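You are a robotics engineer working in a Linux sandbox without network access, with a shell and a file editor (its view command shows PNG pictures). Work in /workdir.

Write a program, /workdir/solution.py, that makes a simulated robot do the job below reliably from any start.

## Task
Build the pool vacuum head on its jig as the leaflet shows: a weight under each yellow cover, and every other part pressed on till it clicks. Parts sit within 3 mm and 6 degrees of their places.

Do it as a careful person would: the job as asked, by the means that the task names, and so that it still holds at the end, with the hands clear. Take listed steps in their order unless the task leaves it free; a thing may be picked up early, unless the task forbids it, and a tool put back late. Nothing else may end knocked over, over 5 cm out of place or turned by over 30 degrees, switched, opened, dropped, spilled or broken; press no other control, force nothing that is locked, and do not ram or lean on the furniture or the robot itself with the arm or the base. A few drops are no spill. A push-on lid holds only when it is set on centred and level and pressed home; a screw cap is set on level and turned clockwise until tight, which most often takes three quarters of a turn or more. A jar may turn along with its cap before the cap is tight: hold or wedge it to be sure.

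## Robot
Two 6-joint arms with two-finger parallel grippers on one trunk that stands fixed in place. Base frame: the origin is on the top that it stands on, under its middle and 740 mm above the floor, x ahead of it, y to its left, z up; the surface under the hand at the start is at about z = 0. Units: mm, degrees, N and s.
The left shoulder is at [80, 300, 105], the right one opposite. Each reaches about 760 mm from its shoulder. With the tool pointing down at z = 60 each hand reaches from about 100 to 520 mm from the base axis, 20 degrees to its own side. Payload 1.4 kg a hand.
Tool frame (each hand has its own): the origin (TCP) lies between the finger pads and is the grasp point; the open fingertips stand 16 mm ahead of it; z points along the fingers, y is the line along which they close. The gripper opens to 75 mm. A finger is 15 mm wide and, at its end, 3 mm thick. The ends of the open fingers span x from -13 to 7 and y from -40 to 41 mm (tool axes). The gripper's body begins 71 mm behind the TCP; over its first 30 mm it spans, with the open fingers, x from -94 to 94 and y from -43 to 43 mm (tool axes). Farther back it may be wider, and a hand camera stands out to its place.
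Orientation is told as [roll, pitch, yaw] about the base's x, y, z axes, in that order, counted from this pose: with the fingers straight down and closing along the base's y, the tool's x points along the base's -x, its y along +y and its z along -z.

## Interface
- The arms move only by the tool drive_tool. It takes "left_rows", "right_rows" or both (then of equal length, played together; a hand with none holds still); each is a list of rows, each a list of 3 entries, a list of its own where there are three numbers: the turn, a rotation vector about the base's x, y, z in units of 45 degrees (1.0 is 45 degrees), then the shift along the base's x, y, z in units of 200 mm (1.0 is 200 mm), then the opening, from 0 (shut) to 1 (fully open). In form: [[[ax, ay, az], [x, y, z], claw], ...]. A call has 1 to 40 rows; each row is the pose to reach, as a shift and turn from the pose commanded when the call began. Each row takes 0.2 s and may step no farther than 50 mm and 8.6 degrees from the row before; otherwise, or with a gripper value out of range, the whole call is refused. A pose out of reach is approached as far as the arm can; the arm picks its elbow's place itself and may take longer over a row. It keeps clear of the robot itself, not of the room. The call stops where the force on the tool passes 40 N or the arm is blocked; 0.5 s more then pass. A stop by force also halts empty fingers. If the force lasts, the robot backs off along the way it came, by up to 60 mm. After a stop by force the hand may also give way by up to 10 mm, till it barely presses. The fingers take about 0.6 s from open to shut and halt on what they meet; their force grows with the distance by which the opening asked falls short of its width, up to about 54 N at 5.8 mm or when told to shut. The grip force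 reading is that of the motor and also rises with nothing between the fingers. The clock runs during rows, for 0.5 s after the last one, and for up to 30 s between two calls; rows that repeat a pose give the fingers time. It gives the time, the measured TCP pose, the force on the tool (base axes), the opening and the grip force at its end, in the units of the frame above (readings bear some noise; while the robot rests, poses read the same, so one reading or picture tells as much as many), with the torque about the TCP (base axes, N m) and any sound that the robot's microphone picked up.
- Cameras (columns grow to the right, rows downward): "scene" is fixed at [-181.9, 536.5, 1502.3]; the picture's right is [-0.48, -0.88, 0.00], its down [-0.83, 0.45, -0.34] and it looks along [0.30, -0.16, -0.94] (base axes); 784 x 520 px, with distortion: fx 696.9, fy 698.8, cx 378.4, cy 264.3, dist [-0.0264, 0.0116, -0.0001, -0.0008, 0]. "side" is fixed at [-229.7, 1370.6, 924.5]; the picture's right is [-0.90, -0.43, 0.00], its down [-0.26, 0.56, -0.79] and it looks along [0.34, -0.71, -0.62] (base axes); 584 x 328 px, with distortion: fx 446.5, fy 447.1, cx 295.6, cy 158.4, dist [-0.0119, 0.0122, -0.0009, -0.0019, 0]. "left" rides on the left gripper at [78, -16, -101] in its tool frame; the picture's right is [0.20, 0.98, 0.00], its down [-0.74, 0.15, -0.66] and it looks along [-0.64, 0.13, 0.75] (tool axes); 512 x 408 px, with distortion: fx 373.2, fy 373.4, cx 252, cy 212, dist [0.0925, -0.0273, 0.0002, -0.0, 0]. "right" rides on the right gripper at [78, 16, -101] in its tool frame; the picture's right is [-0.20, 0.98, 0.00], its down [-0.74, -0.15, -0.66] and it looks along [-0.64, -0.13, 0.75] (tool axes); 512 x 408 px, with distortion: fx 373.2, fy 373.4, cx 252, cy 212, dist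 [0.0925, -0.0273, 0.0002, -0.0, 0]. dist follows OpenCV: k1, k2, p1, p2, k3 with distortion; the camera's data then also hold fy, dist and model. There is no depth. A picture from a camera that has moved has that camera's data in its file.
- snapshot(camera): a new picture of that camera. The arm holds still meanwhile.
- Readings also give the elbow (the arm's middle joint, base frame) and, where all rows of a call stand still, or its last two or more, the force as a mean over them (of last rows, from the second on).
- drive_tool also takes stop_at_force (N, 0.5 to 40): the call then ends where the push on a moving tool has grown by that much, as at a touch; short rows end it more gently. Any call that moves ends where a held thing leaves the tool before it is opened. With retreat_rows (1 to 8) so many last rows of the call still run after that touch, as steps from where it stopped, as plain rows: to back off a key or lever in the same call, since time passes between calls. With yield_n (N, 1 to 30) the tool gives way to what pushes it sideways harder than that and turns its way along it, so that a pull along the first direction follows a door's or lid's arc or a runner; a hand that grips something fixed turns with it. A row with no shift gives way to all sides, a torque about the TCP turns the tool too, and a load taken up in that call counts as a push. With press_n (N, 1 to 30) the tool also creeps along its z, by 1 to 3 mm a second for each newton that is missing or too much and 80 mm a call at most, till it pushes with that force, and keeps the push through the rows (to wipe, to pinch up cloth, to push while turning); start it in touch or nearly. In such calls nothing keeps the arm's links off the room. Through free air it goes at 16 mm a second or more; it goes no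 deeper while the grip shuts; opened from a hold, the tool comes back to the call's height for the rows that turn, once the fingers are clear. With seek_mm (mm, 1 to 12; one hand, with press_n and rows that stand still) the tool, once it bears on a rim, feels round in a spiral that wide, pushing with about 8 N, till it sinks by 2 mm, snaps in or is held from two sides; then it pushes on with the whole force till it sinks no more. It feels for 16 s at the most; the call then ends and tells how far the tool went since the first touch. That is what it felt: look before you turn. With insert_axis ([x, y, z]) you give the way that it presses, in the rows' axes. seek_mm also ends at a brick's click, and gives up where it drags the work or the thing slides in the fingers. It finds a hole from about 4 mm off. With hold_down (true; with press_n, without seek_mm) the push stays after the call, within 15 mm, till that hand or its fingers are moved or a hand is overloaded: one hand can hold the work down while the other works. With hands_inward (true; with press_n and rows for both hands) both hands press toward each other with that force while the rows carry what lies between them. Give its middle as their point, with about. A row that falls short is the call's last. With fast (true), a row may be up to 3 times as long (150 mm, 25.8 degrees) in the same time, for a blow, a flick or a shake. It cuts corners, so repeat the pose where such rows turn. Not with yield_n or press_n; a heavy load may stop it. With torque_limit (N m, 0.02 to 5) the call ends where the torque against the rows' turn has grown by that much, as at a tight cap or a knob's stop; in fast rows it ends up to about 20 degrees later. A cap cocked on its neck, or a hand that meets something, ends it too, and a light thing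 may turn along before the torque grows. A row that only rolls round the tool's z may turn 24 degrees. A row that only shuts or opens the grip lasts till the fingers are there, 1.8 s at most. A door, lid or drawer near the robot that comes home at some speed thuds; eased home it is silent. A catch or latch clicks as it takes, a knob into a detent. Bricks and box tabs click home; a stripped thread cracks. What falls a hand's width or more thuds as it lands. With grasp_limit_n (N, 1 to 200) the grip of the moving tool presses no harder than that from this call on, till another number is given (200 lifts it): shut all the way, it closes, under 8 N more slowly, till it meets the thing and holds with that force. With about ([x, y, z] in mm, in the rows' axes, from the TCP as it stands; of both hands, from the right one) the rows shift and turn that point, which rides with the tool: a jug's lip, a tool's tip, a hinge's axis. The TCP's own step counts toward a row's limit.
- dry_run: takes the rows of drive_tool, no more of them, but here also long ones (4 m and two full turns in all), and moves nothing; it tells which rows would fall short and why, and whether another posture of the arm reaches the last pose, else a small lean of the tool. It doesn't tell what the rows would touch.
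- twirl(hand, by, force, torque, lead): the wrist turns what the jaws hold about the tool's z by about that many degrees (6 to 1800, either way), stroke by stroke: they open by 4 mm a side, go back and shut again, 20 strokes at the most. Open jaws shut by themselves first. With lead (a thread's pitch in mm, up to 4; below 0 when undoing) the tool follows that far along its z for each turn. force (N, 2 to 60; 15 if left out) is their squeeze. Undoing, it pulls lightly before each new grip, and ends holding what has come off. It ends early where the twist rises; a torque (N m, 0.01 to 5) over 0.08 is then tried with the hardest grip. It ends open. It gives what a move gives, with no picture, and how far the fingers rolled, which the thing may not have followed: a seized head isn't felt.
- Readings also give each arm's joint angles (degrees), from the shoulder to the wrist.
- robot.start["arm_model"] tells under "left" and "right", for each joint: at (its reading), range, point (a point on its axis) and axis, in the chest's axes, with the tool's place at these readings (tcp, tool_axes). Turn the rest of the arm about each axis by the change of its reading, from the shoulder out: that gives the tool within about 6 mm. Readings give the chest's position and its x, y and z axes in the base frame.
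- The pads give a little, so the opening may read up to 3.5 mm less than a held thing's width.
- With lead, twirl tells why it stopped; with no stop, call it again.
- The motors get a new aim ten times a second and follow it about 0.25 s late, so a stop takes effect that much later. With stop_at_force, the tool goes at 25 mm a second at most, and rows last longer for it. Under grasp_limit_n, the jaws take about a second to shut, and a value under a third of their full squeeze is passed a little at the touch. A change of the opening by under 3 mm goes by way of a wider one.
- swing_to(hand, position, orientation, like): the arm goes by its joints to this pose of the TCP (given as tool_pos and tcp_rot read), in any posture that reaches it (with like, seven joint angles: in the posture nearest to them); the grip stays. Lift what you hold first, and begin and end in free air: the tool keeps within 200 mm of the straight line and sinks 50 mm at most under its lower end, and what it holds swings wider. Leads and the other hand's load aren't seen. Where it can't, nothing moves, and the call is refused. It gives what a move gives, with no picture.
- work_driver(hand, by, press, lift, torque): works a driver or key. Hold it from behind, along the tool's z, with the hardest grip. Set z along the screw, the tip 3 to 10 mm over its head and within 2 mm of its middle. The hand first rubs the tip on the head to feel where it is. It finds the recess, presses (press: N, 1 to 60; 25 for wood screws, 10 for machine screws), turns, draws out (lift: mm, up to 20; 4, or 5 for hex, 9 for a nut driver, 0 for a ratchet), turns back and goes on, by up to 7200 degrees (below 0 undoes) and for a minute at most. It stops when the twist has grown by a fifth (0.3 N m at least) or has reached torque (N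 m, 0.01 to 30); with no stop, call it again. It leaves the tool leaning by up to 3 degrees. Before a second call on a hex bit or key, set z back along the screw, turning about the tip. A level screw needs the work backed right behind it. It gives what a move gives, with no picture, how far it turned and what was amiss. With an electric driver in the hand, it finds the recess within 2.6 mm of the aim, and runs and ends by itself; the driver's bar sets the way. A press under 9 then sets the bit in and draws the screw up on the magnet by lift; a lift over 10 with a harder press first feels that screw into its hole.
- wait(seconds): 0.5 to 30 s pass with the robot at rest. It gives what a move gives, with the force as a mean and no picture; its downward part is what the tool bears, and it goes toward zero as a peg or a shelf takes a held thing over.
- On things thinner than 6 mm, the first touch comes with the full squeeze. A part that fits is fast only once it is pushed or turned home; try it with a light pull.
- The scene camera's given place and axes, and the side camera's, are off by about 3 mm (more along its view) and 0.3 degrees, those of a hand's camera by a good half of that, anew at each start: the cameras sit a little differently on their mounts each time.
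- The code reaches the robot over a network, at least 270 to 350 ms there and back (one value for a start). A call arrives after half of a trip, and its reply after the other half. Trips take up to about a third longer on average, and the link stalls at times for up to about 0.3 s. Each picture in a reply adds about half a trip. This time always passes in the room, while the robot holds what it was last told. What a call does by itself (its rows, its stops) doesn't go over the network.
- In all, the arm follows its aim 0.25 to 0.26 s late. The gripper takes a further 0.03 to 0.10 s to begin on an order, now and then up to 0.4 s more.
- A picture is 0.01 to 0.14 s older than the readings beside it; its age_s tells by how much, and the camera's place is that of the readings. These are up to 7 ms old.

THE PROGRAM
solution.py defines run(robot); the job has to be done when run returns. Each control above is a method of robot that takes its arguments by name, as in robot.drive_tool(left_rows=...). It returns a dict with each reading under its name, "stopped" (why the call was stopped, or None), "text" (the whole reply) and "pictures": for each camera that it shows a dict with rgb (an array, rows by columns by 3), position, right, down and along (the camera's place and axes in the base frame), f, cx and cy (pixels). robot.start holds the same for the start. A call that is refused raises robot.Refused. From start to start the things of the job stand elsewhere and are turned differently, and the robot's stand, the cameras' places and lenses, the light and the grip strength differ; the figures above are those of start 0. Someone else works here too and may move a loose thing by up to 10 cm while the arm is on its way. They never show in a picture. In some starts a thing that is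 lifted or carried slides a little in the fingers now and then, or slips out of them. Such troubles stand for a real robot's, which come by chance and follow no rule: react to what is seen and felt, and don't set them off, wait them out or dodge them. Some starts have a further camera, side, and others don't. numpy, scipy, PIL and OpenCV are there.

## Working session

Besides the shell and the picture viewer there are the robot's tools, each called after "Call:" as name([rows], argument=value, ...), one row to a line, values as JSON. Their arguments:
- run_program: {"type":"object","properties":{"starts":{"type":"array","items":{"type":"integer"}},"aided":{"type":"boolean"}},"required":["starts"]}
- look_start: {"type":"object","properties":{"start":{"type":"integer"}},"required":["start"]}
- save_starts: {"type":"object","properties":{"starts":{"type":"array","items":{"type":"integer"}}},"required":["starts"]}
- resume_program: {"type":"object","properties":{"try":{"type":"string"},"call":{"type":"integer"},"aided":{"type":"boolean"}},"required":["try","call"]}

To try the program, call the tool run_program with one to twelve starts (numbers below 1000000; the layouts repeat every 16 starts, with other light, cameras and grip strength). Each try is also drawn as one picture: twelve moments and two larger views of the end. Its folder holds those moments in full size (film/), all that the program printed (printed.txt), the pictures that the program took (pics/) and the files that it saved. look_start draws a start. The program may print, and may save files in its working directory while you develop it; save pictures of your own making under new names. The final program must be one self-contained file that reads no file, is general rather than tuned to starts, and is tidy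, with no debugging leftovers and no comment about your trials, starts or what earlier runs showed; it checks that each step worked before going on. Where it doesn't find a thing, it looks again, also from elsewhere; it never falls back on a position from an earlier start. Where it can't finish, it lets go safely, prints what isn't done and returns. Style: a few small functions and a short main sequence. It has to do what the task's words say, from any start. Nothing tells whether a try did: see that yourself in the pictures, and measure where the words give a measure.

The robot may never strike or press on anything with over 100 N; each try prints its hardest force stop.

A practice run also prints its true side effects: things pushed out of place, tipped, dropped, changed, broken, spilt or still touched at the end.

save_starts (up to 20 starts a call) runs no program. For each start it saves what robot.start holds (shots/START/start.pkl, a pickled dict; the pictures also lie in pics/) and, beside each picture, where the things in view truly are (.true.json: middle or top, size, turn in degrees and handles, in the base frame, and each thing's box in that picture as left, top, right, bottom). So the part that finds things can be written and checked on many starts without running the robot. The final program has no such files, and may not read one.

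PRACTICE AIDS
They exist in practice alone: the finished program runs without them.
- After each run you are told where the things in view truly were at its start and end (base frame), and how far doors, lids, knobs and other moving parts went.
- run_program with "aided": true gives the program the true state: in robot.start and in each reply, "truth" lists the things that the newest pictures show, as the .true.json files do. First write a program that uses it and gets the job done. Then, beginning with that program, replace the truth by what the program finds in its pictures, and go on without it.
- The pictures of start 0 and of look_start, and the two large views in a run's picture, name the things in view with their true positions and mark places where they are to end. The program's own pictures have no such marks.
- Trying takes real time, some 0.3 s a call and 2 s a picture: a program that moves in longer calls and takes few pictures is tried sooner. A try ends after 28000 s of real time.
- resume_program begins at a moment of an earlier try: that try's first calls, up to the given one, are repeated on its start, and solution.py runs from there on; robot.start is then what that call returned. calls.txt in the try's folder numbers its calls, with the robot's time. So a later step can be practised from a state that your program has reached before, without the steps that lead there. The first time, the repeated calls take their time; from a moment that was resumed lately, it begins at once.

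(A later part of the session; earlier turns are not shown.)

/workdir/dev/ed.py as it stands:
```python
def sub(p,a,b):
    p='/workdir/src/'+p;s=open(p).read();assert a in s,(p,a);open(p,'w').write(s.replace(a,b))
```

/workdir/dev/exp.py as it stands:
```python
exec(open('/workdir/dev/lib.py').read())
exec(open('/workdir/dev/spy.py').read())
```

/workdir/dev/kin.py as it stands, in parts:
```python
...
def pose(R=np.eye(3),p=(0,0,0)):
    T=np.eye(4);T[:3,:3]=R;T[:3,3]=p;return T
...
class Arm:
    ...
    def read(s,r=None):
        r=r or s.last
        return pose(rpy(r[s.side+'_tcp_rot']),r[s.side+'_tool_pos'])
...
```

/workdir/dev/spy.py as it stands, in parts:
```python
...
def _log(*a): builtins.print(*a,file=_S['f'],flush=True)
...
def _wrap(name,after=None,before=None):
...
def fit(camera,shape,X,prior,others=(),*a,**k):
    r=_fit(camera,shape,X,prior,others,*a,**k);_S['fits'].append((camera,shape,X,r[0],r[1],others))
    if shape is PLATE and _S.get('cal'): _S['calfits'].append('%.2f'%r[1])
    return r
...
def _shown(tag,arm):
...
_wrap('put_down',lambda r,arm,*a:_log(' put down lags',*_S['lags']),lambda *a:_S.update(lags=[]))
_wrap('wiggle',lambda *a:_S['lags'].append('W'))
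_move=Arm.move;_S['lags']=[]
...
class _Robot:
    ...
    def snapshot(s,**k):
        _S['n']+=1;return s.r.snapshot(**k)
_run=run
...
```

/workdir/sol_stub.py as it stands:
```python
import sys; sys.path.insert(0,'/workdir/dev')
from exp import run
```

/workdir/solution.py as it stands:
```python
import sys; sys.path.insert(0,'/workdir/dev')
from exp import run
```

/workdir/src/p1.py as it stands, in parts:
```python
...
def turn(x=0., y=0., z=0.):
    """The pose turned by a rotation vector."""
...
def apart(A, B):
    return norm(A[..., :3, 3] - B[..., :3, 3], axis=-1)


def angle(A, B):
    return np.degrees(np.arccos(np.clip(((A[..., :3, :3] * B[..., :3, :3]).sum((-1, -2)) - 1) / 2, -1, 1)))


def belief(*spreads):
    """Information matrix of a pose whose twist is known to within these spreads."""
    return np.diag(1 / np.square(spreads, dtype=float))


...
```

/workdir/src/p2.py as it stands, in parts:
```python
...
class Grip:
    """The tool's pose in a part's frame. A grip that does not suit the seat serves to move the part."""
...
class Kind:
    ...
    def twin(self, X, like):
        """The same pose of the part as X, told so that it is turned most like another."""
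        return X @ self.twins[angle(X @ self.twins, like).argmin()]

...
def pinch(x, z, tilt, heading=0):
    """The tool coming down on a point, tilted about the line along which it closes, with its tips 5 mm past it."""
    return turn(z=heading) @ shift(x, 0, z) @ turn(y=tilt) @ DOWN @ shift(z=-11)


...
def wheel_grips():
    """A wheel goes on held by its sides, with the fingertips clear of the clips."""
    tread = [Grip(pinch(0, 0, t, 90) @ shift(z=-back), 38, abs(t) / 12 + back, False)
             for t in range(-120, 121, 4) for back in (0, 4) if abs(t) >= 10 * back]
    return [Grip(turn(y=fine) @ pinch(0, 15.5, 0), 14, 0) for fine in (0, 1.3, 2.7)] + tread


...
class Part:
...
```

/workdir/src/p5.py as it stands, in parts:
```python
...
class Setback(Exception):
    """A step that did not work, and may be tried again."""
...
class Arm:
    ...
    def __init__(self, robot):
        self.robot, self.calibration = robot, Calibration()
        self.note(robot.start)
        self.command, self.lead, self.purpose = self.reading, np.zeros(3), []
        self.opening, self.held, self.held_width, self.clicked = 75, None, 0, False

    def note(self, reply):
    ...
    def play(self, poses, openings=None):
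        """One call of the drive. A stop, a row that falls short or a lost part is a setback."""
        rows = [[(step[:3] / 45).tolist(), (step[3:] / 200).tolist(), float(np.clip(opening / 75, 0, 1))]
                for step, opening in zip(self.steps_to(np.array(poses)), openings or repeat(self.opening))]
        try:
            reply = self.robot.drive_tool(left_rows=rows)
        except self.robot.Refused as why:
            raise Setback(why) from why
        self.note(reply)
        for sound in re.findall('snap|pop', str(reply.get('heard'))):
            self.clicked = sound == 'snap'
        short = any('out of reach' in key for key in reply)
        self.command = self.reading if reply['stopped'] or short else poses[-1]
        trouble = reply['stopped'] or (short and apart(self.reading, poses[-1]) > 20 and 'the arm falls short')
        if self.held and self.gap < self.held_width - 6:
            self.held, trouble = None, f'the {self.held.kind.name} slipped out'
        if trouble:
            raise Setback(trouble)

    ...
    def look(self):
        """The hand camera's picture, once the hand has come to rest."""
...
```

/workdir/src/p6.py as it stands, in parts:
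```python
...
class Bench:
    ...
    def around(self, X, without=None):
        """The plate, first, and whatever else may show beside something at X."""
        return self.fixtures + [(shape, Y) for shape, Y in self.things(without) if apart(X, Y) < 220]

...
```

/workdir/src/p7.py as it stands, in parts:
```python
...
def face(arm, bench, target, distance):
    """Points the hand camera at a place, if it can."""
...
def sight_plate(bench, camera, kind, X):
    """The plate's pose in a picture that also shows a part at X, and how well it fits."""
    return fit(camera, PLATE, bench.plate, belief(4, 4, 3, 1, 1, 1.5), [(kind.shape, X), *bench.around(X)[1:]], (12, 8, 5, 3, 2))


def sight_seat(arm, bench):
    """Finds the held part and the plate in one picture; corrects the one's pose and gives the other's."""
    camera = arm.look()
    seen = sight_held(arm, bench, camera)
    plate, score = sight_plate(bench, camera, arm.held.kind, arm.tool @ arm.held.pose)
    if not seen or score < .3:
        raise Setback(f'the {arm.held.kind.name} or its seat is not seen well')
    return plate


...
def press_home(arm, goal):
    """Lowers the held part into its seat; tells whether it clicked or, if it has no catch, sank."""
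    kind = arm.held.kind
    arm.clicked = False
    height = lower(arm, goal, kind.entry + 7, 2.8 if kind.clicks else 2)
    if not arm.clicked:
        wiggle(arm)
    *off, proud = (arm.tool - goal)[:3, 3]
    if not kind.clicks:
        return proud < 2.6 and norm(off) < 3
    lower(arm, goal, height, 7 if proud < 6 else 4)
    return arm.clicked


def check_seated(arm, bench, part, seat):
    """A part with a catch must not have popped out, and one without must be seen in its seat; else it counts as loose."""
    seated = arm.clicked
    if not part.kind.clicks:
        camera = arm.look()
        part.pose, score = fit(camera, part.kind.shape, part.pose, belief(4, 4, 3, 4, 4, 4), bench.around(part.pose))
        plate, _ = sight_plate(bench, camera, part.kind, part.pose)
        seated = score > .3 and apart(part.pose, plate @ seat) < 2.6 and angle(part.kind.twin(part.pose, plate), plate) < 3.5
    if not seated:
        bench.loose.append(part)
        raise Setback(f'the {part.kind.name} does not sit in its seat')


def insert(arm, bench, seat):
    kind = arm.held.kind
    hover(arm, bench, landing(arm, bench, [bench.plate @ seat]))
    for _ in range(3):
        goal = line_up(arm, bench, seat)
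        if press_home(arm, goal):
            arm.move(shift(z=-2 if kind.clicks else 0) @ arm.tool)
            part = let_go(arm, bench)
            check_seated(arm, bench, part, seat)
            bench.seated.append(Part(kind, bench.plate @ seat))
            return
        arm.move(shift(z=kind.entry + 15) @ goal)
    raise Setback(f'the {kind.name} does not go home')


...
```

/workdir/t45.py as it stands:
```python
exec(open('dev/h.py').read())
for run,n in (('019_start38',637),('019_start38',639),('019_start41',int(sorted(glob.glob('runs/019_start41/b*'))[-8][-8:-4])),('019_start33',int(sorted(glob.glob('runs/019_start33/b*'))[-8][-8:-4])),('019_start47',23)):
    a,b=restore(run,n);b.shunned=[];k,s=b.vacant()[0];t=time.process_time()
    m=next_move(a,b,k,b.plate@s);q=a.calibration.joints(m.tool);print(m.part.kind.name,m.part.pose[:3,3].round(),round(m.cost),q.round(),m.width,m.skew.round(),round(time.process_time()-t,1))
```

View /workdir/v/a.png

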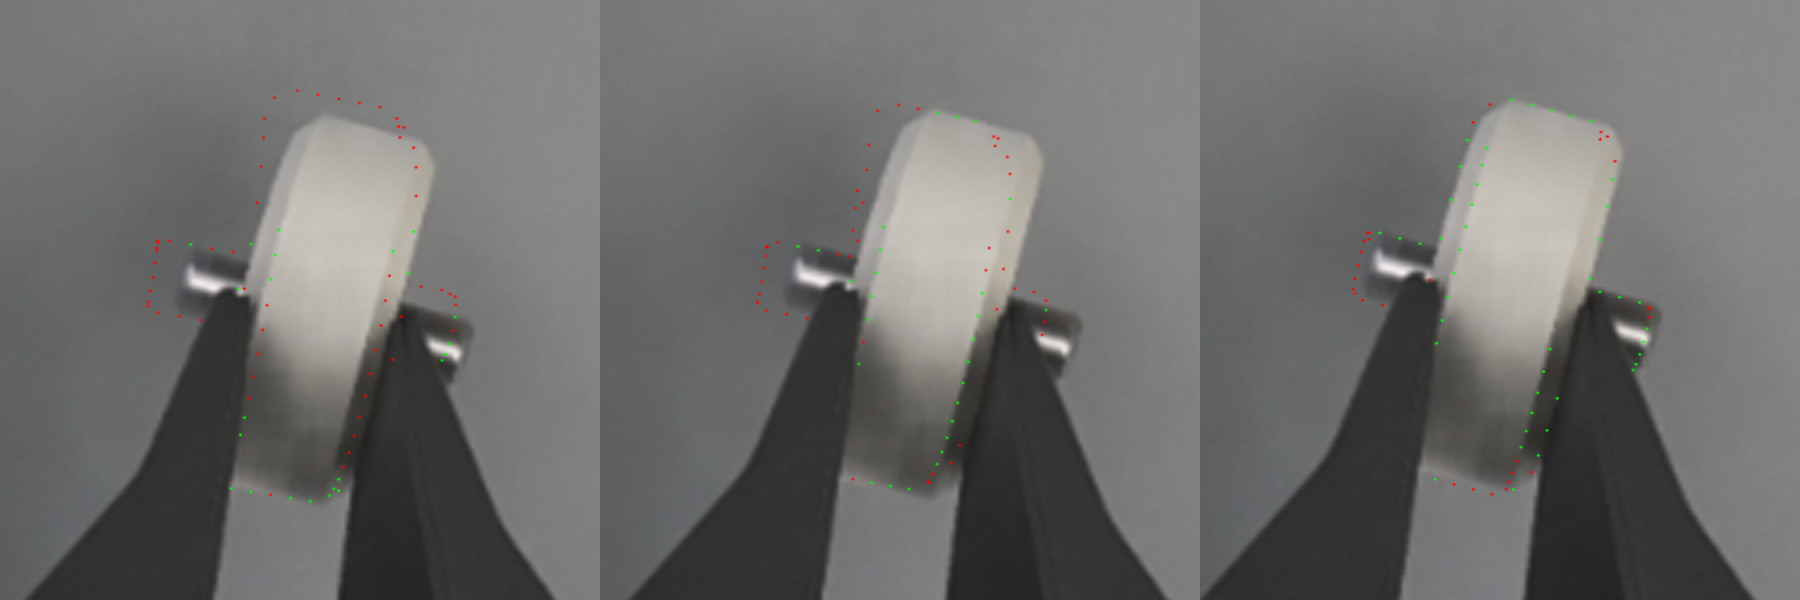

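```bash
cd /workdir; grep -ho "'heard': [^}]*" runs/*/out.txt | cut -c1-120 | sort | uniq -c | sort -rn | head -30; grep -h -B3 -A3 "pop" runs/01[6-9]*/out.txt | cut -c1-200 | head -80
```

```text
     22 'heard': 'pop'
      2 'heard': 'snap'
  #795 seat (0.77 0.79) 0.77/2 [-0.1  0.2  0.1] [-0.2 -0.   0. ] 0.64/1 [0.1 1.2 0.5] [-0.1 -0.   0.2]
  #799 seat (0.76 0.77) 0.76/2 [-0.1 -0.   0.1] [-0.2 -0.   0. ] 0.65/1 [0.3 0.6 0.4] [-0.1  0.1  0.1]
 pressed wheel True [-0.5  0.5 -2.9] lead [ 2.  -1.9  3. ] lags -0.6 0.3 -0.4 -0.2 -0.3 -0.0 -0.0 -1.1 -0.9 -0.3 0.6 0.4 1.1 2.2 3.3 W 3.9 5.0 5.3*
  call 819 {'heard': 'pop'} F [-1.2, 2.0, 25.7] at [203.7, 217.1, 53.3]
  #820 check
!! Trying again: the wheel does not sit in its seat.
  #826 m_whe 0.82/4 [ 0.6 -1.9  2.1] [-0.6 -0.3 -0. ]
--
 plan wheel at [202. 202.  34.] like 1.00 cost 4 w 14 skew [ 0. -0.  0.] q [ 36. -28. 139.  55.  99.  35.] stop None
  #828 m_whe 0.90/5 [-0.5  1.2  1.6] [-0.3 -0.  -0.5]
  #833 m_whe 0.83/5 [-0.  -0.7 -0.8] [-0.  -0.   0.1]
  call 837 {'heard': 'pop'} F [0.0, -1.2, -2.9] at [203.8, 211.0, 100.8]
 picked wheel at [201. 203.  35.] like 1.00 cost 4 w 14 skew [ 0. -0.  0.] q [ 36. -28. 139.  56.  99.  34.] stop None gap 12.7
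  #839 seat (0.83 0.84) 0.83/2 [0.5 0.1 0.4] [ 0.2 -0.  -0.2] 0.65/1 [0.2 0.7 0.1] [-0.1  0.1  0.1]
  #843 seat (0.81 0.87) 0.81/2 [0.  0.  0.1] [ 0.2 -0.  -0.1] 0.66/1 [ 0.4 -0.   0.2] [-0.1  0.  -0.1]
--
  #977 seat (0.72 0.71) 0.72/2 [-0.   0.3  0.1] [-0.3 -0.   0. ] 0.59/1 [ 0.7 -0.6  0.2] [ 0.2 -0.1 -0.1]
  #981 seat (0.83 0.80) 0.83/2 [-0. -0.  0.] [-0.3 -0.   0. ] 0.57/1 [ 0.6 -0.2  0.2] [ 0.1 -0.  -0.1]
 pressed wheel True [ 0.4 -0.   0.8] lead [ 0.1 -1.1  2.8] lags 0.5 -0.0 -0.3 0.1 -0.2 0.1 0.1 -0.2 0.7 -0.0 -0.3 -0.1*
  call 994 {'heard': 'pop'} F [-1.1, -1.0, 0.9] at [207.5, 394.0, 60.7]
  #995 check
!! Trying again: the wheel does not sit in its seat.
  #1000 m_whe 0.80/4 [-0.6 -0.3 -0.8] [-0.   0.3 -0.7]
--
 plan wheel at [202. 398.  34.] like 1.00 cost 2 w 14 skew [0. 0. 0.] q [-27. -12. 130.  62.  91. -27.] stop None
  #1002 m_whe 0.75/5 [ 0.3 -0.4  0.1] [-0.1 -0.1  0.1]
  #1006 m_whe 0.81/5 [0.1 0.1 0.2] [-0.5 -0.  -0.2]
  call 1014 {'heard': 'pop'} F [-0.3, 1.5, -2.7] at [209.7, 394.6, 103.9]
 picked wheel at [202. 397.  35.] like 1.00 cost 2 w 14 skew [0. 0. 0.] q [-27. -12. 130.  62.  91. -27.] stop None gap 12.8
  #1016 seat (0.76 0.75) 0.76/2 [-0.   0.1  0.1] [ 0. -0. -0.] 0.59/1 [ 0.6  0.6 -0.1] [ 0.2 -0.1  0.2]
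  #1020 seat (0.81 0.79) 0.81/2 [-0.  0.  0.] [ 0.1 -0.   0.1] 0.60/1 [ 0.4 -0.4  0.1] [ 0.1 -0.  -0. ]
--
  #789 seat (0.68 0.70) 0.68/2 [0.1 0.1 0. ] [ 0.1 -0.   0.1] 0.63/1 [ 1.4 -0.2  0.6] [ 0.1 -0.  -0.1]
  #791 seat (0.70 0.71) 0.70/2 [0.  0.1 0. ] [ 0.  -0.   0.1] 0.68/1 [1.5 0.3 0.7] [ 0.1 -0.1 -0.1]
 pressed handle True [ 0.2  0.  -0.7] lead [-3.   0.   1.3] lags 0.3 1.3 0.7 0.2 0.7 0.8 0.5 -0.1 0.1 -0.6 -0.1 -0.0 -0.7 0.5 0.4 0.6 -0.1 1.3 -0.0 1.2 1.7*
  call 814 {'heard': 'pop'} F [-5.6, 1.9, -4.3] at [389.5, 347.6, 183.1]
  #814 check
!! Trying again: the handle does not sit in its seat.
  #820 m_han 0.59/12 [-5.1  1.6 -2.4] [ 0.  -0.7  1.9]
--
 plan handle at [363. 351.  90.] like 1.00 cost 20 w 28 skew [0. 0. 0.] q [-29.   4. 103.  73.  70.  88.] stop None
  #822 m_han 0.67/5 [ 1.4 -2.3 -0.6] [-0.2 -1.1 -0.2]
  #827 m_han 0.62/5 [-0.   0.6  0.5] [ 0.1  0.1 -0.2]
  call 833 {'heard': 'pop'} F [-4.9, -1.5, -3.7] at [368.8, 343.2, 175.9]
 picked handle at [365. 349.  90.] like 1.00 cost 20 w 28 skew [0. 0. 0.] q [-29.   4. 104.  72.  69.  88.] stop None gap 28.1
  #835 seat (0.63 0.66) 0.63/2 [-0.4 -0.9  0.3] [ 0.1 -0.1 -0.1] 0.60/1 [ 0.3 -1.6  0.9] [-0.1 -0.5 -0.1]
  #839 seat (0.64 0.65) 0.64/2 [-0.  -0.3  0.3] [-0.1  0.1 -0. ] 0.64/1 [ 0.2 -0.6  0.6] [-0.1 -0.5  0.2]
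 pressed handle True [-0.2  0.2 -3.1] lead [-3.2  0.5  1. ] lags -0.4 0.3 1.2 -0.4 -0.4 0.3 -0.1 -1.0 0.2 -0.5 -0.8 0.1 0.3 -0.4 0.4 0.3 0.1 1.0 1.1 1.0 0.6 0.9*
  call 863 {'heard': 'pop'} F [-1.8, -0.8, -3.3] at [377.2, 346.8, 175.8]
  #863 check
!! Trying again: the handle does not sit in its seat.
  #868 m_han 0.62/12 [ 0.4  1.7 -0.5] [-0.4  3.   0.2]
--
 plan handle at [367. 351.  90.] like 1.00 cost 26 w 28 skew [0. 0. 0.] q [   8.    0.  107.   70.  108. -107.] stop None
  #871 m_han 0.63/5 [ 3.6 -2.5  0.7] [ 0.9 -1.6 -0.2]
  #876 m_han 0.61/5 [-0.   0.8  0.1] [-0.4 -0.   0.1]
  call 881 {'heard': 'pop'} F [-4.3, 1.2, -2.8] at [380.5, 348.9, 181.5]
 picked handle at [370. 349.  91.] like 1.00 cost 25 w 28 skew [0. 0. 0.] q [  10.   -0.  108.   69.  110. -106.] stop None gap 28.4
  #883 seat (0.70 0.73) 0.70/2 [ 0.3 -0.2  0.4] [ 0.4  0.5 -0. ] 0.68/1 [ 0.9 -0.3  0.8] [ 0.1 -0.1  0.1]
  #887 seat (0.72 0.78) 0.72/2 [0.  0.1 0.3] [-0. -0. -0.] 0.67/1 [0.8 0.5 1.1] [ 0.1 -0.2  0.3]
--
  #690 seat (0.83 0.84) 0.83/2 [-0.  -0.1  0.1] [-0.  0.  0.] 0.70/1 [-0.3  0.4  0.2] [0.1 0.  0.1]
  #693 seat (0.82 0.84) 0.82/2 [-0.  -0.   0.1] [-0.  0.  0.] 0.69/1 [ 0.1 -0.4 -0. ] [ 0.1  0.1 -0.1]
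 pressed wheel True [-0.6 -0.1  1.2] lead [-1.6 -0.7  0.8] lags -0.2 -0.1 0.2 -0.4 0.3 0.7 0.3 0.7 0.6 0.3 -0.6 0.3 -0.1 0.3 0.2 -0.2 0.1 0.3 0.7 0.2*
  call 714 {'heard': 'pop'} F [-1.9, 0.0, 0.4] at [215.3, 301.1, 61.2]
  #715 check
!! Trying again: the wheel does not sit in its seat.
  #721 m_whe 0.77/4 [ 1.5 -0.5 -1.1] [0.2 0.4 0.2]
--
 plan wheel at [206. 300.  40.] like 0.79 cost 30 w 14 skew [ 0. -0.  0.] q [  0. -17. 133.  64.  90.  -0.] stop None
  #739 m_whe 0.67/5 [ 0.3  0.7 -0.1] [0.6 0.1 0.4]
  #742 m_whe 0.64/5 [-0.5  0.4 -0.5] [ 0.6 -0.   0.2]
  call 747 {'heard': 'pop'} F [-1.8, 0.0, -3.2] at [206.2, 302.2, 110.7]
 picked wheel at [206. 301.  40.] like 0.79 cost 31 w 14 skew [0. 0. 0.] q [  1. -17. 132.  64.  91.   0.] stop None gap 12.5
  #749 seat (0.62 0.87) 0.87/2 [ 2.1 -0.3 -3.9] [-0.7  0.1 -0.7] 0.65/1 [ 0.6 -0.1 -0.1] [-0.1 -0.1  0.1]
  #751 seat (0.83 0.84) 0.83/2 [ 0. -0. -0.] [-0.  -0.  -0.1] 0.63/1 [ 0.8 -0.5 -0. ] [-0.1 -0.1  0. ]
```

```bash
cd /workdir; cat > e.py <<'E'
exec(open('/workdir/dev/ed.py').read())
sub('p7.py',"7 if proud < 6 else 4","7 if proud < 9 else 4")
sub('p2.py',"""    return [Grip(turn(y=fine) @ pinch(0, 15.5, 0), 14, 0) for fine in (0, 1.3, 2.7)] + tread""",
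"""    return [Grip(turn(y=fine) @ pinch(0, 15.5 - deeper, 0), 14, -deeper, not deeper) for fine in (0, 1.3, 2.7) for deeper in (0, 3.5)] + tread""")
sub('p5.py',"""        self.opening, self.held, self.held_width, self.clicked = 75, None, 0, False
""","""        self.opening, self.held, self.held_width = 75, None, 0
        self.clicked = self.popped = False
""")
sub('p5.py',"""            self.clicked = sound == 'snap'
""","""            self.clicked, self.popped = sound == 'snap', self.popped or sound == 'pop'
""")
sub('p7.py','''def check_seated(arm, bench, part, seat):
    """A part with a catch must not have popped out, and one without must be seen in its seat; else it counts as loose."""
    seated = arm.clicked
    if not part.kind.clicks:
        camera = arm.look()
        part.pose, score = fit(camera, part.kind.shape, part.pose, belief(4, 4, 3, 4, 4, 4), bench.around(part.pose))
        plate, _ = sight_plate(bench, camera, part.kind, part.pose)
        seated = score > .3 and apart(part.pose, plate @ seat) < 2.6 and angle(part.kind.twin(part.pose, plate), plate) < 3.5
    if not seated:
        bench.loose.append(part)
        raise Setback(f'the {part.kind.name} does not sit in its seat')


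''','')
sub('p7.py',"""            check_seated(arm, bench, part, seat)
""","""            if not (arm.clicked if kind.clicks else seen_seated(arm, bench, part, seat)):
                bench.loose.append(part)
                raise Setback(f'the {kind.name} does not sit in its seat')
""")
sub('p7.py','''def sight_seat(arm, bench):''','''def seen_seated(arm, bench, part, seat):
    """Corrects the pose of a part on the plate by the hand camera, and tells whether it sits in its seat."""
    camera = arm.look()
    part.pose, score = fit(camera, part.kind.shape, part.pose, belief(4, 4, 3, 4, 4, 4), bench.around(part.pose))
    seat = sight_plate(bench, camera, part.kind, part.pose)[0] @ seat
    return score > .3 and apart(part.pose, seat) < 2.6 and angle(part.kind.twin(part.pose, seat), seat) < (6 if part.kind.clicks else 3.5)


def review(arm, bench):
    """After a catch was heard to let go: a fitted part counts as loose if two looks show it out of its seat."""
    for part in [part for part in bench.seated if part.kind.clicks]:
        bench.seated.remove(part)
        seen, seat = Part(part.kind, part.pose), inv(bench.plate) @ part.pose
        fine = any(not face(arm, bench, part.pose[:3, 3], distance) or seen_seated(arm, bench, seen, seat) for distance in (170, 220))
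        bench.seated.append(part) if fine else bench.loose.append(seen)
    arm.popped = False


def sight_seat(arm, bench):''')
E
python e.py; grep -n "check_seated" dev/spy.py
```

```text
10:        _S['fits']=[] if name in('measure','sight_held','check_seated') else _S['fits'];r=None
34:_wrap('check_seated',lambda r,arm,b,p,s:_shown('check',arm))
```

```bash
cd /workdir; cat > e.py <<'E'
exec(open('/workdir/dev/ed.py').read())
s=open('src/p7.py').read();a=s.index('def seen_seated');b=s.index('def sight_seat')
s=s[:a]+'''def seen_seated(arm, bench, part, seat):
    """Whether the hand camera shows a part in its seat."""
    camera = arm.look()
    X, score = fit(camera, part.kind.shape, part.pose, belief(4, 4, 3, 4, 4, 4), bench.around(part.pose, part))
    seat = sight_plate(bench, camera, part.kind, X)[0] @ seat
    return score > .3 and apart(X, seat) < 2.6 and angle(part.kind.twin(X, seat), seat) < (6 if part.kind.clicks else 3.5)


def review(arm, bench):
    """If fewer catches were heard to take than parts are fitted, those that two looks show out of their seats count as loose."""
    fitted = [part for part in bench.seated if part.kind.clicks]
    for part in fitted if arm.catches < len(fitted) else []:
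        if all(face(arm, bench, part.pose[:3, 3], distance) and not seen_seated(arm, bench, part, inv(bench.plate) @ part.pose)
               for distance in (170, 220)):
            bench.seated.remove(part)
            bench.loose.append(part)
    arm.catches = sum(part.kind.clicks for part in bench.seated)


'''+s[b:]
open('src/p7.py','w').write(s)
sub('p7.py',"""        insert(arm, bench, seat)
    else:""","""        insert(arm, bench, seat)
        review(arm, bench)
    else:""")
sub('p5.py',"self.clicked = self.popped = False","self.clicked, self.catches = False, 0")
sub('p5.py',"""            self.clicked, self.popped = sound == 'snap', self.popped or sound == 'pop'
""","""            self.clicked = sound == 'snap'
            self.catches += 1 if self.clicked else -1
""")
s=open('dev/spy.py').read().replace('check_seated','seen_seated').replace("lambda r,arm,b,p,s:_shown('check',arm)","lambda r,arm,b,p,s:(_shown('check',arm),r or _log('   not seated',p.kind.name,s[:3,3].round()))")
s=s.replace("""        _S['n']+=1;return s.r.snapshot(**k)""","""        _S['n']+=1;r=s.r.snapshot(**k)
        if r.get('heard'): _log('  snapshot',_S['n'],'heard',r['heard'])
        return r""")
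s=s.replace("_wrap('wiggle'","_wrap('review',None,lambda arm,b:arm.catches!=sum(p.kind.clicks for p in b.seated) and _log('   REVIEW',arm.catches,len(b.seated)))\n_wrap('wiggle'")
open('dev/spy.py','w').write(s)
E
python e.py; echo "arm.catches=0;review(arm,bench);assemble(arm,bench);travel(arm,bench,LOOKOUTS[0])" > dev/res_extra.py;  printf "import sys; sys.path.insert(0,'/workdir/dev')\nfrom res import run\n" > solution.py; python t45.py
```

```text
wheel [594. 747.  19.] 43 [-41.  68.  34.  24.  87.  21.] 24.30776406404415 [ -9. -17.  -8.] 9.2
wheel [596. 746.  19.] 38 [-41.  66.  39.  21.  90.  29.] 23.5 [-10. -16.   0.] 8.8
wheel [511. 777.  18.] 15 [-52.  62.  41.  34.  66. -25.] 14.0 [0. 0. 0.] 0.5
handle [520. 621.  66.] 33 [-34.  38.  59.  44.  90.   2.] 28.0 [0. 0. 0.] 38.7
wheel [340. 813.  15.] 23 [-53.  54.  56.  35. 132.  40.] 38.0 [0. 0. 0.] 9.7
```

Call:
resume_program(try="019_start38", call=637)

```text
start 38: the program ran to its end; ended at 1568 s after 252 calls; force stops 0; side effects: none; picture: runs/022_start38/film.png
truly, at the start (base frame, mm): steel weight middle [150.0, 94.0, 7.0], turned 144.0 degrees; steel weight middle [276.0, 62.0, 7.0], turned -69.0 degrees; steel weight middle [557.0, -9.0, 7.0], turned 38.0 degrees; steel weight middle [401.0, 138.0, 7.0], turned -29.0 degrees; vacuum wheel middle [168.0, 569.0, 18.0], turned -34.0 degrees; vacuum wheel middle [602.0, 750.0, 18.0], turned 148.0 degrees; vacuum wheel middle [345.0, 776.0, 28.0], turned -40.0 degrees; vacuum wheel middle [123.0, 664.0, 18.0], turned -88.0 degrees; vacuum wheel middle [210.0, 663.0, 18.0], turned 87.0 degrees; vacuum wheel middle [414.0, 612.0, 18.0], turned -94.0 degrees; vacuum wheel middle [582.0, 664.0, 18.0], turned -48.0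 degrees; vacuum wheel middle [227.0, 855.0, 18.0], turned -169.0 degrees; weight cover middle [466.0, 348.0, 9.0], turned -69.0 degrees; weight cover middle [461.0, 241.0, 9.0], turned 21.0 degrees; weight cover middle [480.0, 60.0, 9.0], turned 175.0 degrees; weight cover middle [566.0, 106.0, 9.0], turned 106.0 degrees
truly, at the end (base frame, mm): vacuum wheel middle [373.0, 255.0, 34.0], turned -89.0 degrees; vacuum wheel middle [257.0, 545.0, 34.0], turned 90.0 degrees; vacuum wheel middle [257.0, 255.0, 34.0], turned -90.0 degrees; vacuum wheel middle [372.0, 350.0, 34.0], turned -90.0 degrees; vacuum wheel middle [373.0, 450.0, 34.0], turned -89.0 degrees; vacuum wheel middle [373.0, 545.0, 34.0], turned -89.0 degrees; vacuum wheel middle [257.0, 450.0, 34.0], turned -89.0 degrees; vacuum wheel middle [257.0, 350.0, 34.0], turned 91.0 degrees; weight cover middle [315.0, 264.0, 35.0], turned -90.0 degrees; weight cover middle [315.0, 326.0, 34.0], turned 90.0 degrees; weight cover middle [315.0, 474.0, 34.0], turned 90.0 degrees; weight cover middle [315.0, 536.0, 35.0], turned 90.0 degrees; hose cuff middle [301.0, 400.0, 60.0], turned -84.0 degrees; pole handle middle [371.0, 400.0, 92.0], turned -89.0 degrees; orange swim shorts middle [322.0, -167.0, 23.0]
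```

```bash
cd /workdir; cp sol_stub.py solution.py; cut -c1-200 runs/022_start38/out.txt | grep -v "seat (\|^[0-9]*s cpu"
```

```text
   REVIEW 0 15
  #2 check 1.00/1 [1.4 0.  0.7] [-0.5 -0.4  0.5] 0.73/1 [ 0.7  0.1 -0.1] [-0.1  0.1  0. ]
  #4 check 0.99/1 [ 1.4 -0.3 -0.6] [ 0.2 -0.4 -0. ] 0.68/1 [ 1.1 -0.3 -0.2] [-0.1 -0.  -0.1]
  #6 check 0.99/1 [-2.7 -1.7  3.5] [ 4.5 -3.1 -0.3] 0.65/1 [0.5 0.  0.2] [0.  0.1 0.2]
   not seated cover [ 0. 74.  9.]
  #8 check 0.95/1 [-2.1 -2.6  3.2] [ 4.7 -3.4 -0.6] 0.67/1 [ 0.7 -0.9  0.1] [ 0.1  0.  -0. ]
   not seated cover [ 0. 74.  9.]
  #10 check 0.91/1 [-0.2  1.2  0.9] [-0.1 -0.3  0. ] 0.61/1 [ 0.1  0.7 -0.2] [ 0.2 -0.   0.2]
  #12 check 0.78/1 [0.8 0.9 1.1] [-0.4 -0.3  0.6] 0.74/1 [ 0.9  0.9 -0.4] [-0.3  0.3  0.1]
  #14 check 0.90/1 [ 0.3 -0.4  0.4] [-0.5 -0.4 -0.3] 0.68/1 [ 1.  -0.2 -0.4] [-0.1  0.  -0.1]
  #16 check 0.76/1 [ 1.  -0.5  0.1] [ 1.6 -0.3  0.7] 0.68/1 [ 1.  -0.6 -0.7] [0.2 0.  0.1]
  #18 check 0.68/1 [1.  0.2 0.3] [1.1 0.1 0.6] 0.72/1 [ 1.2  0.  -0.5] [0.2 0.  0.1]
  #20 check 0.82/1 [1.  0.1 0.3] [ 0.1 -0.3  0.5] 0.68/1 [ 0.8 -0.  -0.3] [-0.  -0.1  0.1]
  #22 check 0.80/1 [ 0.9 -0.1  0.1] [ 0.5 -0.6  0.5] 0.64/1 [ 0.8 -0.1 -0.2] [ 0.  -0.1  0. ]
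  #24 check 0.76/1 [ 0.8  0.4 -0.3] [ 0.7 -0.2  0.5] 0.62/1 [ 0.6  0.1 -0. ] [ 0.  -0.1  0.1]
  #28 m_cov 0.84/4 [-2.3 -2.3  3.1] [ 4.5 -3.3 -0.6]
   inspected cover [308. 471.  37.] q [-32.  12.  91.  79.  90.  -7.]
 plan cover at [308. 471.  37.] like 1.00 cost 6 w 42 skew [ 0. -0.  0.] q [-29.  12. 108.  55.  92. -30.] stop None
  #30 m_cov 1.00/5 [0.6 0.1 0.3] [ 0.2 -0.   0. ]
  #34 m_cov 1.00/5 [-0.1  0.4  0.3] [ 0.3 -0.1  0.1]
 picked cover at [309. 472.  37.] like 1.00 cost 6 w 42 skew [ 0. -0.  0.] q [-29.  12. 108.  55.  92. -30.] stop None gap 41.4
 pressed cover True [ 0.7  0.1 -0.9] lead [ 1.3  0.  -1.1] lags -0.0 -0.1 -0.3 0.4 -0.6 -0.4 -0.3 0.2 0.6*
 plan wheel at [594. 747.  19.] like 0.69 cost 43 w 14 skew [ -9. -17.  -8.] q [-42.  64.  44.  18.  87.  21.] stop (array([369., 136.,  19.]), array([0., 0., 1.]))
  #65 m_whe 0.75/4 [ 1.6 -1.2 -0.5] [ -5.6   3.5 177.3]
   inspected wheel [596. 746.  19.] q [-45.  38.  74.  20.  76. 106.]
 plan wheel at [596. 746.  19.] like 0.69 cost 37 w 14 skew [-10. -16.   0.] q [-41.  62.  49.  14.  89.  28.] stop (array([369., 136.,  19.]), array([0., 0., 1.]))
  #72 m_whe 0.63/5 [ 1.6  0.3 -2. ] [-0.4 -0.6  0.5]
 picked wheel at [598. 746.  17.] like 0.69 cost 37 w 14 skew [-10. -16.   0.] q [-41.  62.  49.  14.  89.  28.] stop (array([369., 136.,  19.]), array([0., 0., 1.])) gap 13.0
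  #86 held (0.55 0.71) 0.71/2 [ 2.3 -0.7 -1.6] [ 1.5 -1.6 -0.3]
 put down lags 1.8 0.7 0.3 0.3 0.3 0.4 0.4 1.7 2.9 1.6 -3.1
 plan wheel at [370. 136.  20.] like 1.00 cost 2 w 14 skew [ 0. -0.  0.] q [28. 23. 94. 57. 90. -2.] stop None
  #104 m_whe 0.74/4 [ 4.   0.9 -1.6] [-27.6 -39.9   3.5]
  #107 m_whe 0.70/5 [-0.2 -0.7 -0. ] [-0.9  0.4 -0.4]
 picked wheel at [374. 136.  19.] like 1.00 cost 3 w 14 skew [ 0. -0.  0.] q [25. 22. 96. 55. 85. -3.] stop None gap 13.0
 pressed wheel True [0.6 0.1 0.3] lead [ 1.  -0.1 -0.5] lags 0.3 -0.0 0.6 0.7 0.7 0.9 0.7 0.7 0.6 0.8 0.1 0.4 0.7 0.8 0.7 1.0 0.9 1.9 0.8 0.6 0.8*
 plan hose cuff at [469. 484.  33.] like 0.64 cost 5 w 38 skew [0. 0. 0.] q [-24.  30.  81.  49.  91.   2.] stop None
  #145 m_hos 0.82/4 [1.5 0.1 1. ] [ 0.1  0.  75.4]
   inspected hose cuff [470. 484.  34.] q [-27.  18.  89.  55.  89.  88.]
  #149 m_hos 0.92/5 [ 0.1  1.3 -0.3] [-0.2  0.  -0. ]
 picked hose cuff at [470. 486.  34.] like 0.64 cost 5 w 38 skew [0. 0. 0.] q [-24.  31.  80.  49.  89.  -3.] stop None gap 36.1
 pressed hose cuff True [0.4 0.1 0.1] lead [ 0.9  0.5 -0.5] lags 0.7 1.5 1.1 1.3 1.1 0.9 1.1 0.9 0.3 0.6 1.0 1.1 1.5 1.4 1.2 1.1*
 plan handle at [410. 809.  66.] like 0.70 cost 36 w 28 skew [ 0. -0.  0.] q [-57.  45.  54.  32.  82.  -7.] stop (array([328.,  75.,  68.]), array([0., 0., 1.]))
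  #183 m_han 0.91/5 [-1.1  1.1  1.3] [-0.2  0.6 -1. ]
 picked handle at [410. 809.  68.] like 0.70 cost 36 w 28 skew [ 0. -0.  0.] q [-57.  45.  54.  32.  82.  -7.] stop (array([328.,  75.,  68.]), array([0., 0., 1.])) gap 28.3
  #191 held (0.79 0.80) 0.79/2 [-0.2  1.1  0.2] [ 0.1  0.2 -0.1]
 put down lags 1.5 -0.0 -0.3 0.5 0.2 0.3 1.3 2.6 1.4 -0.5
  #206 m_han 0.76/12 [-3.1  0.3 -1. ] [-0.4  0.5 -2.2]
   inspected handle [326.  76.  68.] q [39. -5. 96. 71. 89. 90.]
 plan handle at [326.  76.  68.] like 1.00 cost 10 w 28 skew [ 0. -0.  0.] q [ 54.  11.  98.  69. 105. -98.] stop None
  #209 m_han 0.69/5 [ 1.9 -0.1 -0.6] [ 2.  -1.2 -0. ]
  #212 m_han 0.68/5 [-0.  -0.7  0.5] [-0.3 -0.1  0.2]
 picked handle at [328.  75.  68.] like 1.00 cost 11 w 28 skew [ 0. -0.  0.] q [ 55.  12.  97.  69. 107. -97.] stop None gap 28.5
 pressed handle True [-0.1  0.9  0.1] lead [ 0.5  0.8 -0.9] lags 0.0 0.1 -0.3 0.1 0.2 1.4 2.9 W 0.9 0.1 -0.3 1.2 0.1 0.5 1.1 1.4 0.4 0.7 0.5 0.5 1.1*
real 02:39:05 02:46:50
```

Call:
run_program(starts=[44,45,46,48,51,52])

```text
start 44: the program ran to its end; ended at 2451 s after 1167 calls; force stops 0; side effects: none; picture: runs/023_start44/film.png
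truly, at the start (base frame, mm): steel weight middle [133.0, 48.0, 7.0], turned -36.0 degrees; steel weight middle [277.0, 41.0, 7.0], turned 133.0 degrees; steel weight middle [404.0, 89.0, 7.0], turned -171.0 degrees; steel weight middle [273.0, 113.0, 7.0], turned 58.0 degrees; vacuum wheel middle [550.0, 719.0, 18.0], turned 36.0 degrees; vacuum wheel middle [145.0, 606.0, 18.0], turned -27.0 degrees; vacuum wheel middle [524.0, 649.0, 18.0], turned 79.0 degrees; vacuum wheel middle [439.0, 358.0, 18.0], turned -169.0 degrees; vacuum wheel middle [476.0, 823.0, 18.0], turned 134.0 degrees; vacuum wheel middle [228.0, 717.0, 27.0], turned -68.0 degrees; vacuum wheel middle [347.0, 575.0, 18.0], turned 142.0 degrees; vacuum wheel middle [274.0, 592.0, 18.0], turned 132.0 degrees; weight cover middle [487.0, -47.0, 9.0], turned -164.0 degrees; weight cover middle [423.0, 195.0, 9.0], turned -91.0 degrees; weight cover middle [246.0, -50.0, 9.0], turned 83.0 degrees; weight cover middle [408.0, -11.0, 9.0], turned -171.0 degrees
truly, at the end (base frame, mm): steel weight middle [264.0, 425.0, 32.0], turned -90.0 degrees; steel weight middle [264.0, 276.0, 32.0], turned -90.0 degrees; steel weight middle [265.0, 214.0, 32.0], turned 90.0 degrees; vacuum wheel middle [207.0, 496.0, 34.0], turned -90.0 degrees; vacuum wheel middle [322.0, 206.0, 34.0], turned -90.0 degrees; vacuum wheel middle [206.0, 301.0, 34.0], turned 90.0 degrees; vacuum wheel middle [323.0, 496.0, 34.0], turned -90.0 degrees; vacuum wheel middle [207.0, 401.0, 34.0], turned 90.0 degrees; vacuum wheel middle [206.0, 206.0, 34.0], turned -90.0 degrees; vacuum wheel middle [323.0, 401.0, 34.0], turned 90.0 degrees; vacuum wheel middle [322.0, 301.0, 34.0], turned 91.0 degrees; weight cover middle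 [265.0, 487.0, 34.0], turned -90.0 degrees; weight cover middle [265.0, 425.0, 34.0], turned -90.0 degrees; weight cover middle [264.0, 215.0, 34.0], turned 90.0 degrees; weight cover middle [264.0, 277.0, 34.0], turned -90.0 degrees; hose cuff middle [433.0, 465.0, 34.0], turned 52.0 degrees
2451s Not fitted: 1 x hose cuff, 1 x handle

start 45: the program ran to its end; ended at 1569 s after 823 calls; force stops 0; side effects: none; picture: runs/023_start45/film.png
truly, at the start (base frame, mm): steel weight middle [432.0, 121.0, 7.0], turned -23.0 degrees; steel weight middle [162.0, -73.0, 7.0], turned -95.0 degrees; steel weight middle [271.0, 40.0, 7.0], turned 31.0 degrees; steel weight middle [476.0, -3.0, 7.0], turned 70.0 degrees; vacuum wheel middle [434.0, 457.0, 18.0], turned 65.0 degrees; vacuum wheel middle [120.0, 391.0, 18.0], turned -71.0 degrees; vacuum wheel middle [356.0, 577.0, 18.0], turned -21.0 degrees; vacuum wheel middle [164.0, 678.0, 18.0], turned 22.0 degrees; vacuum wheel middle [526.0, 575.0, 18.0], turned -75.0 degrees; vacuum wheel middle [263.0, 565.0, 19.0], turned 9.0 degrees; vacuum wheel middle [66.0, 492.0, 18.0], turned 46.0 degrees; vacuum wheel middle [318.0, 869.0, 18.0], turned 123.0 degrees; weight cover middle [422.0, 233.0, 9.0], turned -145.0 degrees; weight cover middle [420.0, -93.0, 9.0], turned 178.0 degrees; weight cover middle [177.0, 3.0, 9.0], turned 99.0 degrees; weight cover middle [355.0, 55.0, 9.0], turned 3.0 degrees
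truly, at the end (base frame, mm): steel weight middle [265.0, 424.0, 32.0], turned 90.0 degrees; steel weight middle [265.0, 275.0, 32.0], turned -90.0 degrees; steel weight middle [264.0, 214.0, 32.0], turned 90.0 degrees; steel weight middle [265.0, 486.0, 32.0], turned 90.0 degrees; vacuum wheel middle [207.0, 205.0, 34.0], turned 90.0 degrees; vacuum wheel middle [208.0, 495.0, 34.0], turned -90.0 degrees; vacuum wheel middle [323.0, 400.0, 34.0], turned -90.0 degrees; vacuum wheel middle [324.0, 495.0, 34.0], turned -90.0 degrees; vacuum wheel middle [207.0, 300.0, 34.0], turned -90.0 degrees; vacuum wheel middle [323.0, 300.0, 34.0], turned -90.0 degrees; vacuum wheel middle [323.0, 205.0, 34.0], turned -90.0 degrees; vacuum wheel middle [207.0, 400.0, 34.0], turned 90.0 degrees; weight cover middle [265.0, 424.0, 34.0], turned -91.0 degrees; weight cover middle [266.0, 486.0, 34.0], turned -91.0 degrees; weight cover middle [265.0, 276.0, 34.0], turned 90.0 degrees; weight cover middle [265.0, 214.0, 34.0], turned 90.0 degrees
1569s The vacuum head is built.

start 46: the program ran to its end; ended at 1837 s after 1060 calls; force stops 0; side effects: none; picture: runs/023_start46/film.png
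truly, at the start (base frame, mm): steel weight middle [116.0, 18.0, 7.0], turned -24.0 degrees; steel weight middle [76.0, 132.0, 7.0], turned 79.0 degrees; steel weight middle [455.0, 26.0, 7.0], turned 107.0 degrees; steel weight middle [341.0, 30.0, 7.0], turned 76.0 degrees; vacuum wheel middle [274.0, 584.0, 18.0], turned -108.0 degrees; vacuum wheel middle [169.0, 714.0, 18.0], turned -75.0 degrees; vacuum wheel middle [286.0, 836.0, 18.0], turned -174.0 degrees; vacuum wheel middle [106.0, 562.0, 18.0], turned -129.0 degrees; vacuum wheel middle [441.0, 475.0, 18.0], turned 172.0 degrees; vacuum wheel middle [175.0, 610.0, 18.0], turned -42.0 degrees; vacuum wheel middle [271.0, 721.0, 27.0], turned -107.0 degrees; vacuum wheel middle [504.0, 611.0, 18.0], turned 136.0 degrees; weight cover middle [401.0, 97.0, 9.0], turned -71.0 degrees; weight cover middle [428.0, 377.0, 9.0], turned -77.0 degrees; weight cover middle [209.0, 26.0, 9.0], turned 0.0 degrees; weight cover middle [586.0, -32.0, 9.0], turned 162.0 degrees
truly, at the end (base frame, mm): steel weight middle [266.0, 486.0, 32.0], turned -90.0 degrees; steel weight middle [265.0, 213.0, 32.0], turned 90.0 degrees; steel weight middle [266.0, 423.0, 32.0], turned 90.0 degrees; steel weight middle [265.0, 275.0, 32.0], turned 90.0 degrees; vacuum wheel middle [324.0, 300.0, 34.0], turned -90.0 degrees; vacuum wheel middle [208.0, 205.0, 34.0], turned -90.0 degrees; vacuum wheel middle [208.0, 400.0, 34.0], turned 90.0 degrees; vacuum wheel middle [324.0, 400.0, 34.0], turned 90.0 degrees; vacuum wheel middle [324.0, 495.0, 34.0], turned 90.0 degrees; vacuum wheel middle [324.0, 205.0, 34.0], turned -90.0 degrees; vacuum wheel middle [208.0, 495.0, 34.0], turned 90.0 degrees; vacuum wheel middle [208.0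, 300.0, 34.0], turned 90.0 degrees; weight cover middle [266.0, 276.0, 34.0], turned -90.0 degrees; weight cover middle [266.0, 424.0, 34.0], turned -90.0 degrees; weight cover middle [266.0, 214.0, 34.0], turned 90.0 degrees; weight cover middle [266.0, 486.0, 34.0], turned 89.0 degrees
1837s The vacuum head is built.

start 48: the program ran to its end; ended at 1674 s after 911 calls; force stops 0; side effects: none; picture: runs/023_start48/film.png
truly, at the start (base frame, mm): steel weight middle [122.0, -33.0, 7.0], turned 170.0 degrees; steel weight middle [115.0, 117.0, 7.0], turned 19.0 degrees; steel weight middle [427.0, 374.0, 7.0], turned 18.0 degrees; steel weight middle [306.0, 102.0, 7.0], turned -47.0 degrees; vacuum wheel middle [539.0, 642.0, 18.0], turned -67.0 degrees; vacuum wheel middle [241.0, 810.0, 18.0], turned -53.0 degrees; vacuum wheel middle [103.0, 664.0, 18.0], turned -173.0 degrees; vacuum wheel middle [265.0, 674.0, 27.0], turned -44.0 degrees; vacuum wheel middle [383.0, 773.0, 14.0], turned 55.0 degrees; vacuum wheel middle [282.0, 795.0, 14.0], turned -85.0 degrees; vacuum wheel middle [254.0, 577.0, 18.0], turned -129.0 degrees; vacuum wheel middle [169.0, 713.0, 18.0], turned -120.0 degrees; weight cover middle [423.0, 219.0, 9.0], turned 14.0 degrees; weight cover middle [369.0, -34.0, 9.0], turned 77.0 degrees; weight cover middle [407.0, 90.0, 9.0], turned 133.0 degrees; weight cover middle [510.0, -51.0, 9.0], turned -112.0 degrees
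truly, at the end (base frame, mm): steel weight middle [264.0, 213.0, 32.0], turned -90.0 degrees; steel weight middle [264.0, 424.0, 32.0], turned 90.0 degrees; steel weight middle [265.0, 486.0, 32.0], turned 90.0 degrees; steel weight middle [264.0, 276.0, 32.0], turned -90.0 degrees; vacuum wheel middle [207.0, 400.0, 34.0], turned -89.0 degrees; vacuum wheel middle [206.0, 495.0, 34.0], turned -90.0 degrees; vacuum wheel middle [323.0, 400.0, 34.0], turned 90.0 degrees; vacuum wheel middle [207.0, 205.0, 34.0], turned -90.0 degrees; vacuum wheel middle [323.0, 300.0, 34.0], turned 90.0 degrees; vacuum wheel middle [323.0, 205.0, 34.0], turned 90.0 degrees; vacuum wheel middle [322.0, 495.0, 34.0], turned 90.0 degrees; vacuum wheel middle [207.0, 300.0, 34.0], turned 90.0 degrees; weight cover middle [265.0, 214.0, 34.0], turned 90.0 degrees; weight cover middle [264.0, 424.0, 34.0], turned 90.0 degrees; weight cover middle [265.0, 276.0, 34.0], turned 90.0 degrees; weight cover middle [264.0, 486.0, 34.0], turned -90.0 degrees
1674s The vacuum head is built.

start 51: the program ran to its end; ended at 2401 s after 764 calls; force stops 0; side effects: none; picture: runs/023_start51/film.png
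truly, at the start (base frame, mm): steel weight middle [144.0, 62.0, 7.0], turned 140.0 degrees; steel weight middle [231.0, 28.0, 7.0], turned 143.0 degrees; steel weight middle [340.0, 94.0, 7.0], turned -140.0 degrees; steel weight middle [197.0, -76.0, 7.0], turned -18.0 degrees; vacuum wheel middle [348.0, 787.0, 18.0], turned -76.0 degrees; vacuum wheel middle [290.0, 573.0, 18.0], turned -45.0 degrees; vacuum wheel middle [141.0, 648.0, 18.0], turned 11.0 degrees; vacuum wheel middle [106.0, 513.0, 18.0], turned -78.0 degrees; vacuum wheel middle [109.0, 764.0, 18.0], turned 117.0 degrees; vacuum wheel middle [530.0, 562.0, 14.0], turned -114.0 degrees; vacuum wheel middle [416.0, 329.0, 18.0], turned -173.0 degrees; vacuum wheel middle [559.0, 739.0, 14.0], turned 162.0 degrees; weight cover middle [411.0, 228.0, 9.0], turned 101.0 degrees; weight cover middle [422.0, 97.0, 9.0], turned 158.0 degrees; weight cover middle [406.0, -74.0, 9.0], turned -135.0 degrees; weight cover middle [531.0, 45.0, 9.0], turned 100.0 degrees
truly, at the end (base frame, mm): steel weight middle [265.0, 487.0, 32.0], turned 90.0 degrees; steel weight middle [266.0, 276.0, 32.0], turned -90.0 degrees; steel weight middle [265.0, 215.0, 32.0], turned -90.0 degrees; steel weight middle [266.0, 424.0, 32.0], turned 90.0 degrees; vacuum wheel middle [208.0, 300.0, 34.0], turned -90.0 degrees; vacuum wheel middle [324.0, 205.0, 34.0], turned -89.0 degrees; vacuum wheel middle [323.0, 400.0, 34.0], turned -90.0 degrees; vacuum wheel middle [324.0, 300.0, 34.0], turned -89.0 degrees; vacuum wheel middle [208.0, 205.0, 34.0], turned 90.0 degrees; vacuum wheel middle [207.0, 400.0, 34.0], turned 89.0 degrees; vacuum wheel middle [323.0, 495.0, 34.0], turned 91.0 degrees; vacuum wheel middle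 [443.0, 940.0, 14.0], turned 126.0 degrees; weight cover middle [266.0, 214.0, 34.0], turned 90.0 degrees; weight cover middle [266.0, 276.0, 34.0], turned 90.0 degrees; weight cover middle [265.0, 424.0, 34.0], turned -90.0 degrees; weight cover middle [265.0, 486.0, 34.0], turned 90.0 degrees
2401s Not fitted: 1 x wheel, 1 x hose cuff, 1 x handle

start 52: the program ran to its end; ended at 1464 s after 807 calls; force stops 0; side effects: none; picture: runs/023_start52/film.png
truly, at the start (base frame, mm): steel weight middle [99.0, -56.0, 7.0], turned -39.0 degrees; steel weight middle [121.0, 158.0, 7.0], turned 0.0 degrees; steel weight middle [286.0, 47.0, 7.0], turned 62.0 degrees; steel weight middle [37.0, 138.0, 7.0], turned -126.0 degrees; vacuum wheel middle [369.0, 572.0, 18.0], turned 33.0 degrees; vacuum wheel middle [366.0, 810.0, 18.0], turned -16.0 degrees; vacuum wheel middle [504.0, 572.0, 18.0], turned -86.0 degrees; vacuum wheel middle [61.0, 523.0, 18.0], turned -89.0 degrees; vacuum wheel middle [502.0, 736.0, 18.0], turned -28.0 degrees; vacuum wheel middle [309.0, 617.0, 27.0], turned -91.0 degrees; vacuum wheel middle [257.0, 697.0, 27.0], turned -16.0 degrees; vacuum wheel middle [514.0, 657.0, 18.0], turned 95.0 degrees; weight cover middle [426.0, 316.0, 9.0], turned -60.0 degrees; weight cover middle [417.0, 145.0, 9.0], turned -107.0 degrees; weight cover middle [556.0, 30.0, 9.0], turned 42.0 degrees; weight cover middle [398.0, -115.0, 9.0], turned 27.0 degrees
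truly, at the end (base frame, mm): steel weight middle [265.0, 487.0, 32.0], turned 90.0 degrees; steel weight middle [264.0, 425.0, 32.0], turned 90.0 degrees; steel weight middle [264.0, 277.0, 32.0], turned -90.0 degrees; vacuum wheel middle [323.0, 496.0, 34.0], turned 90.0 degrees; vacuum wheel middle [207.0, 300.0, 34.0], turned -90.0 degrees; vacuum wheel middle [207.0, 205.0, 34.0], turned -89.0 degrees; vacuum wheel middle [323.0, 206.0, 34.0], turned -89.0 degrees; vacuum wheel middle [207.0, 495.0, 34.0], turned -89.0 degrees; vacuum wheel middle [323.0, 401.0, 34.0], turned -89.0 degrees; vacuum wheel middle [323.0, 301.0, 34.0], turned -90.0 degrees; vacuum wheel middle [207.0, 400.0, 34.0], turned 90.0 degrees; weight cover middle [265.0, 277.0, 34.0], turned -90.0 degrees; weight cover middle [265.0, 215.0, 34.0], turned -90.0 degrees; weight cover middle [265.0, 487.0, 34.0], turned 90.0 degrees; weight cover middle [265.0, 425.0, 34.0], turned 90.0 degrees; hose cuff middle [251.0, 350.0, 60.0], turned -77.0 degrees
1464s The vacuum head is built.
```

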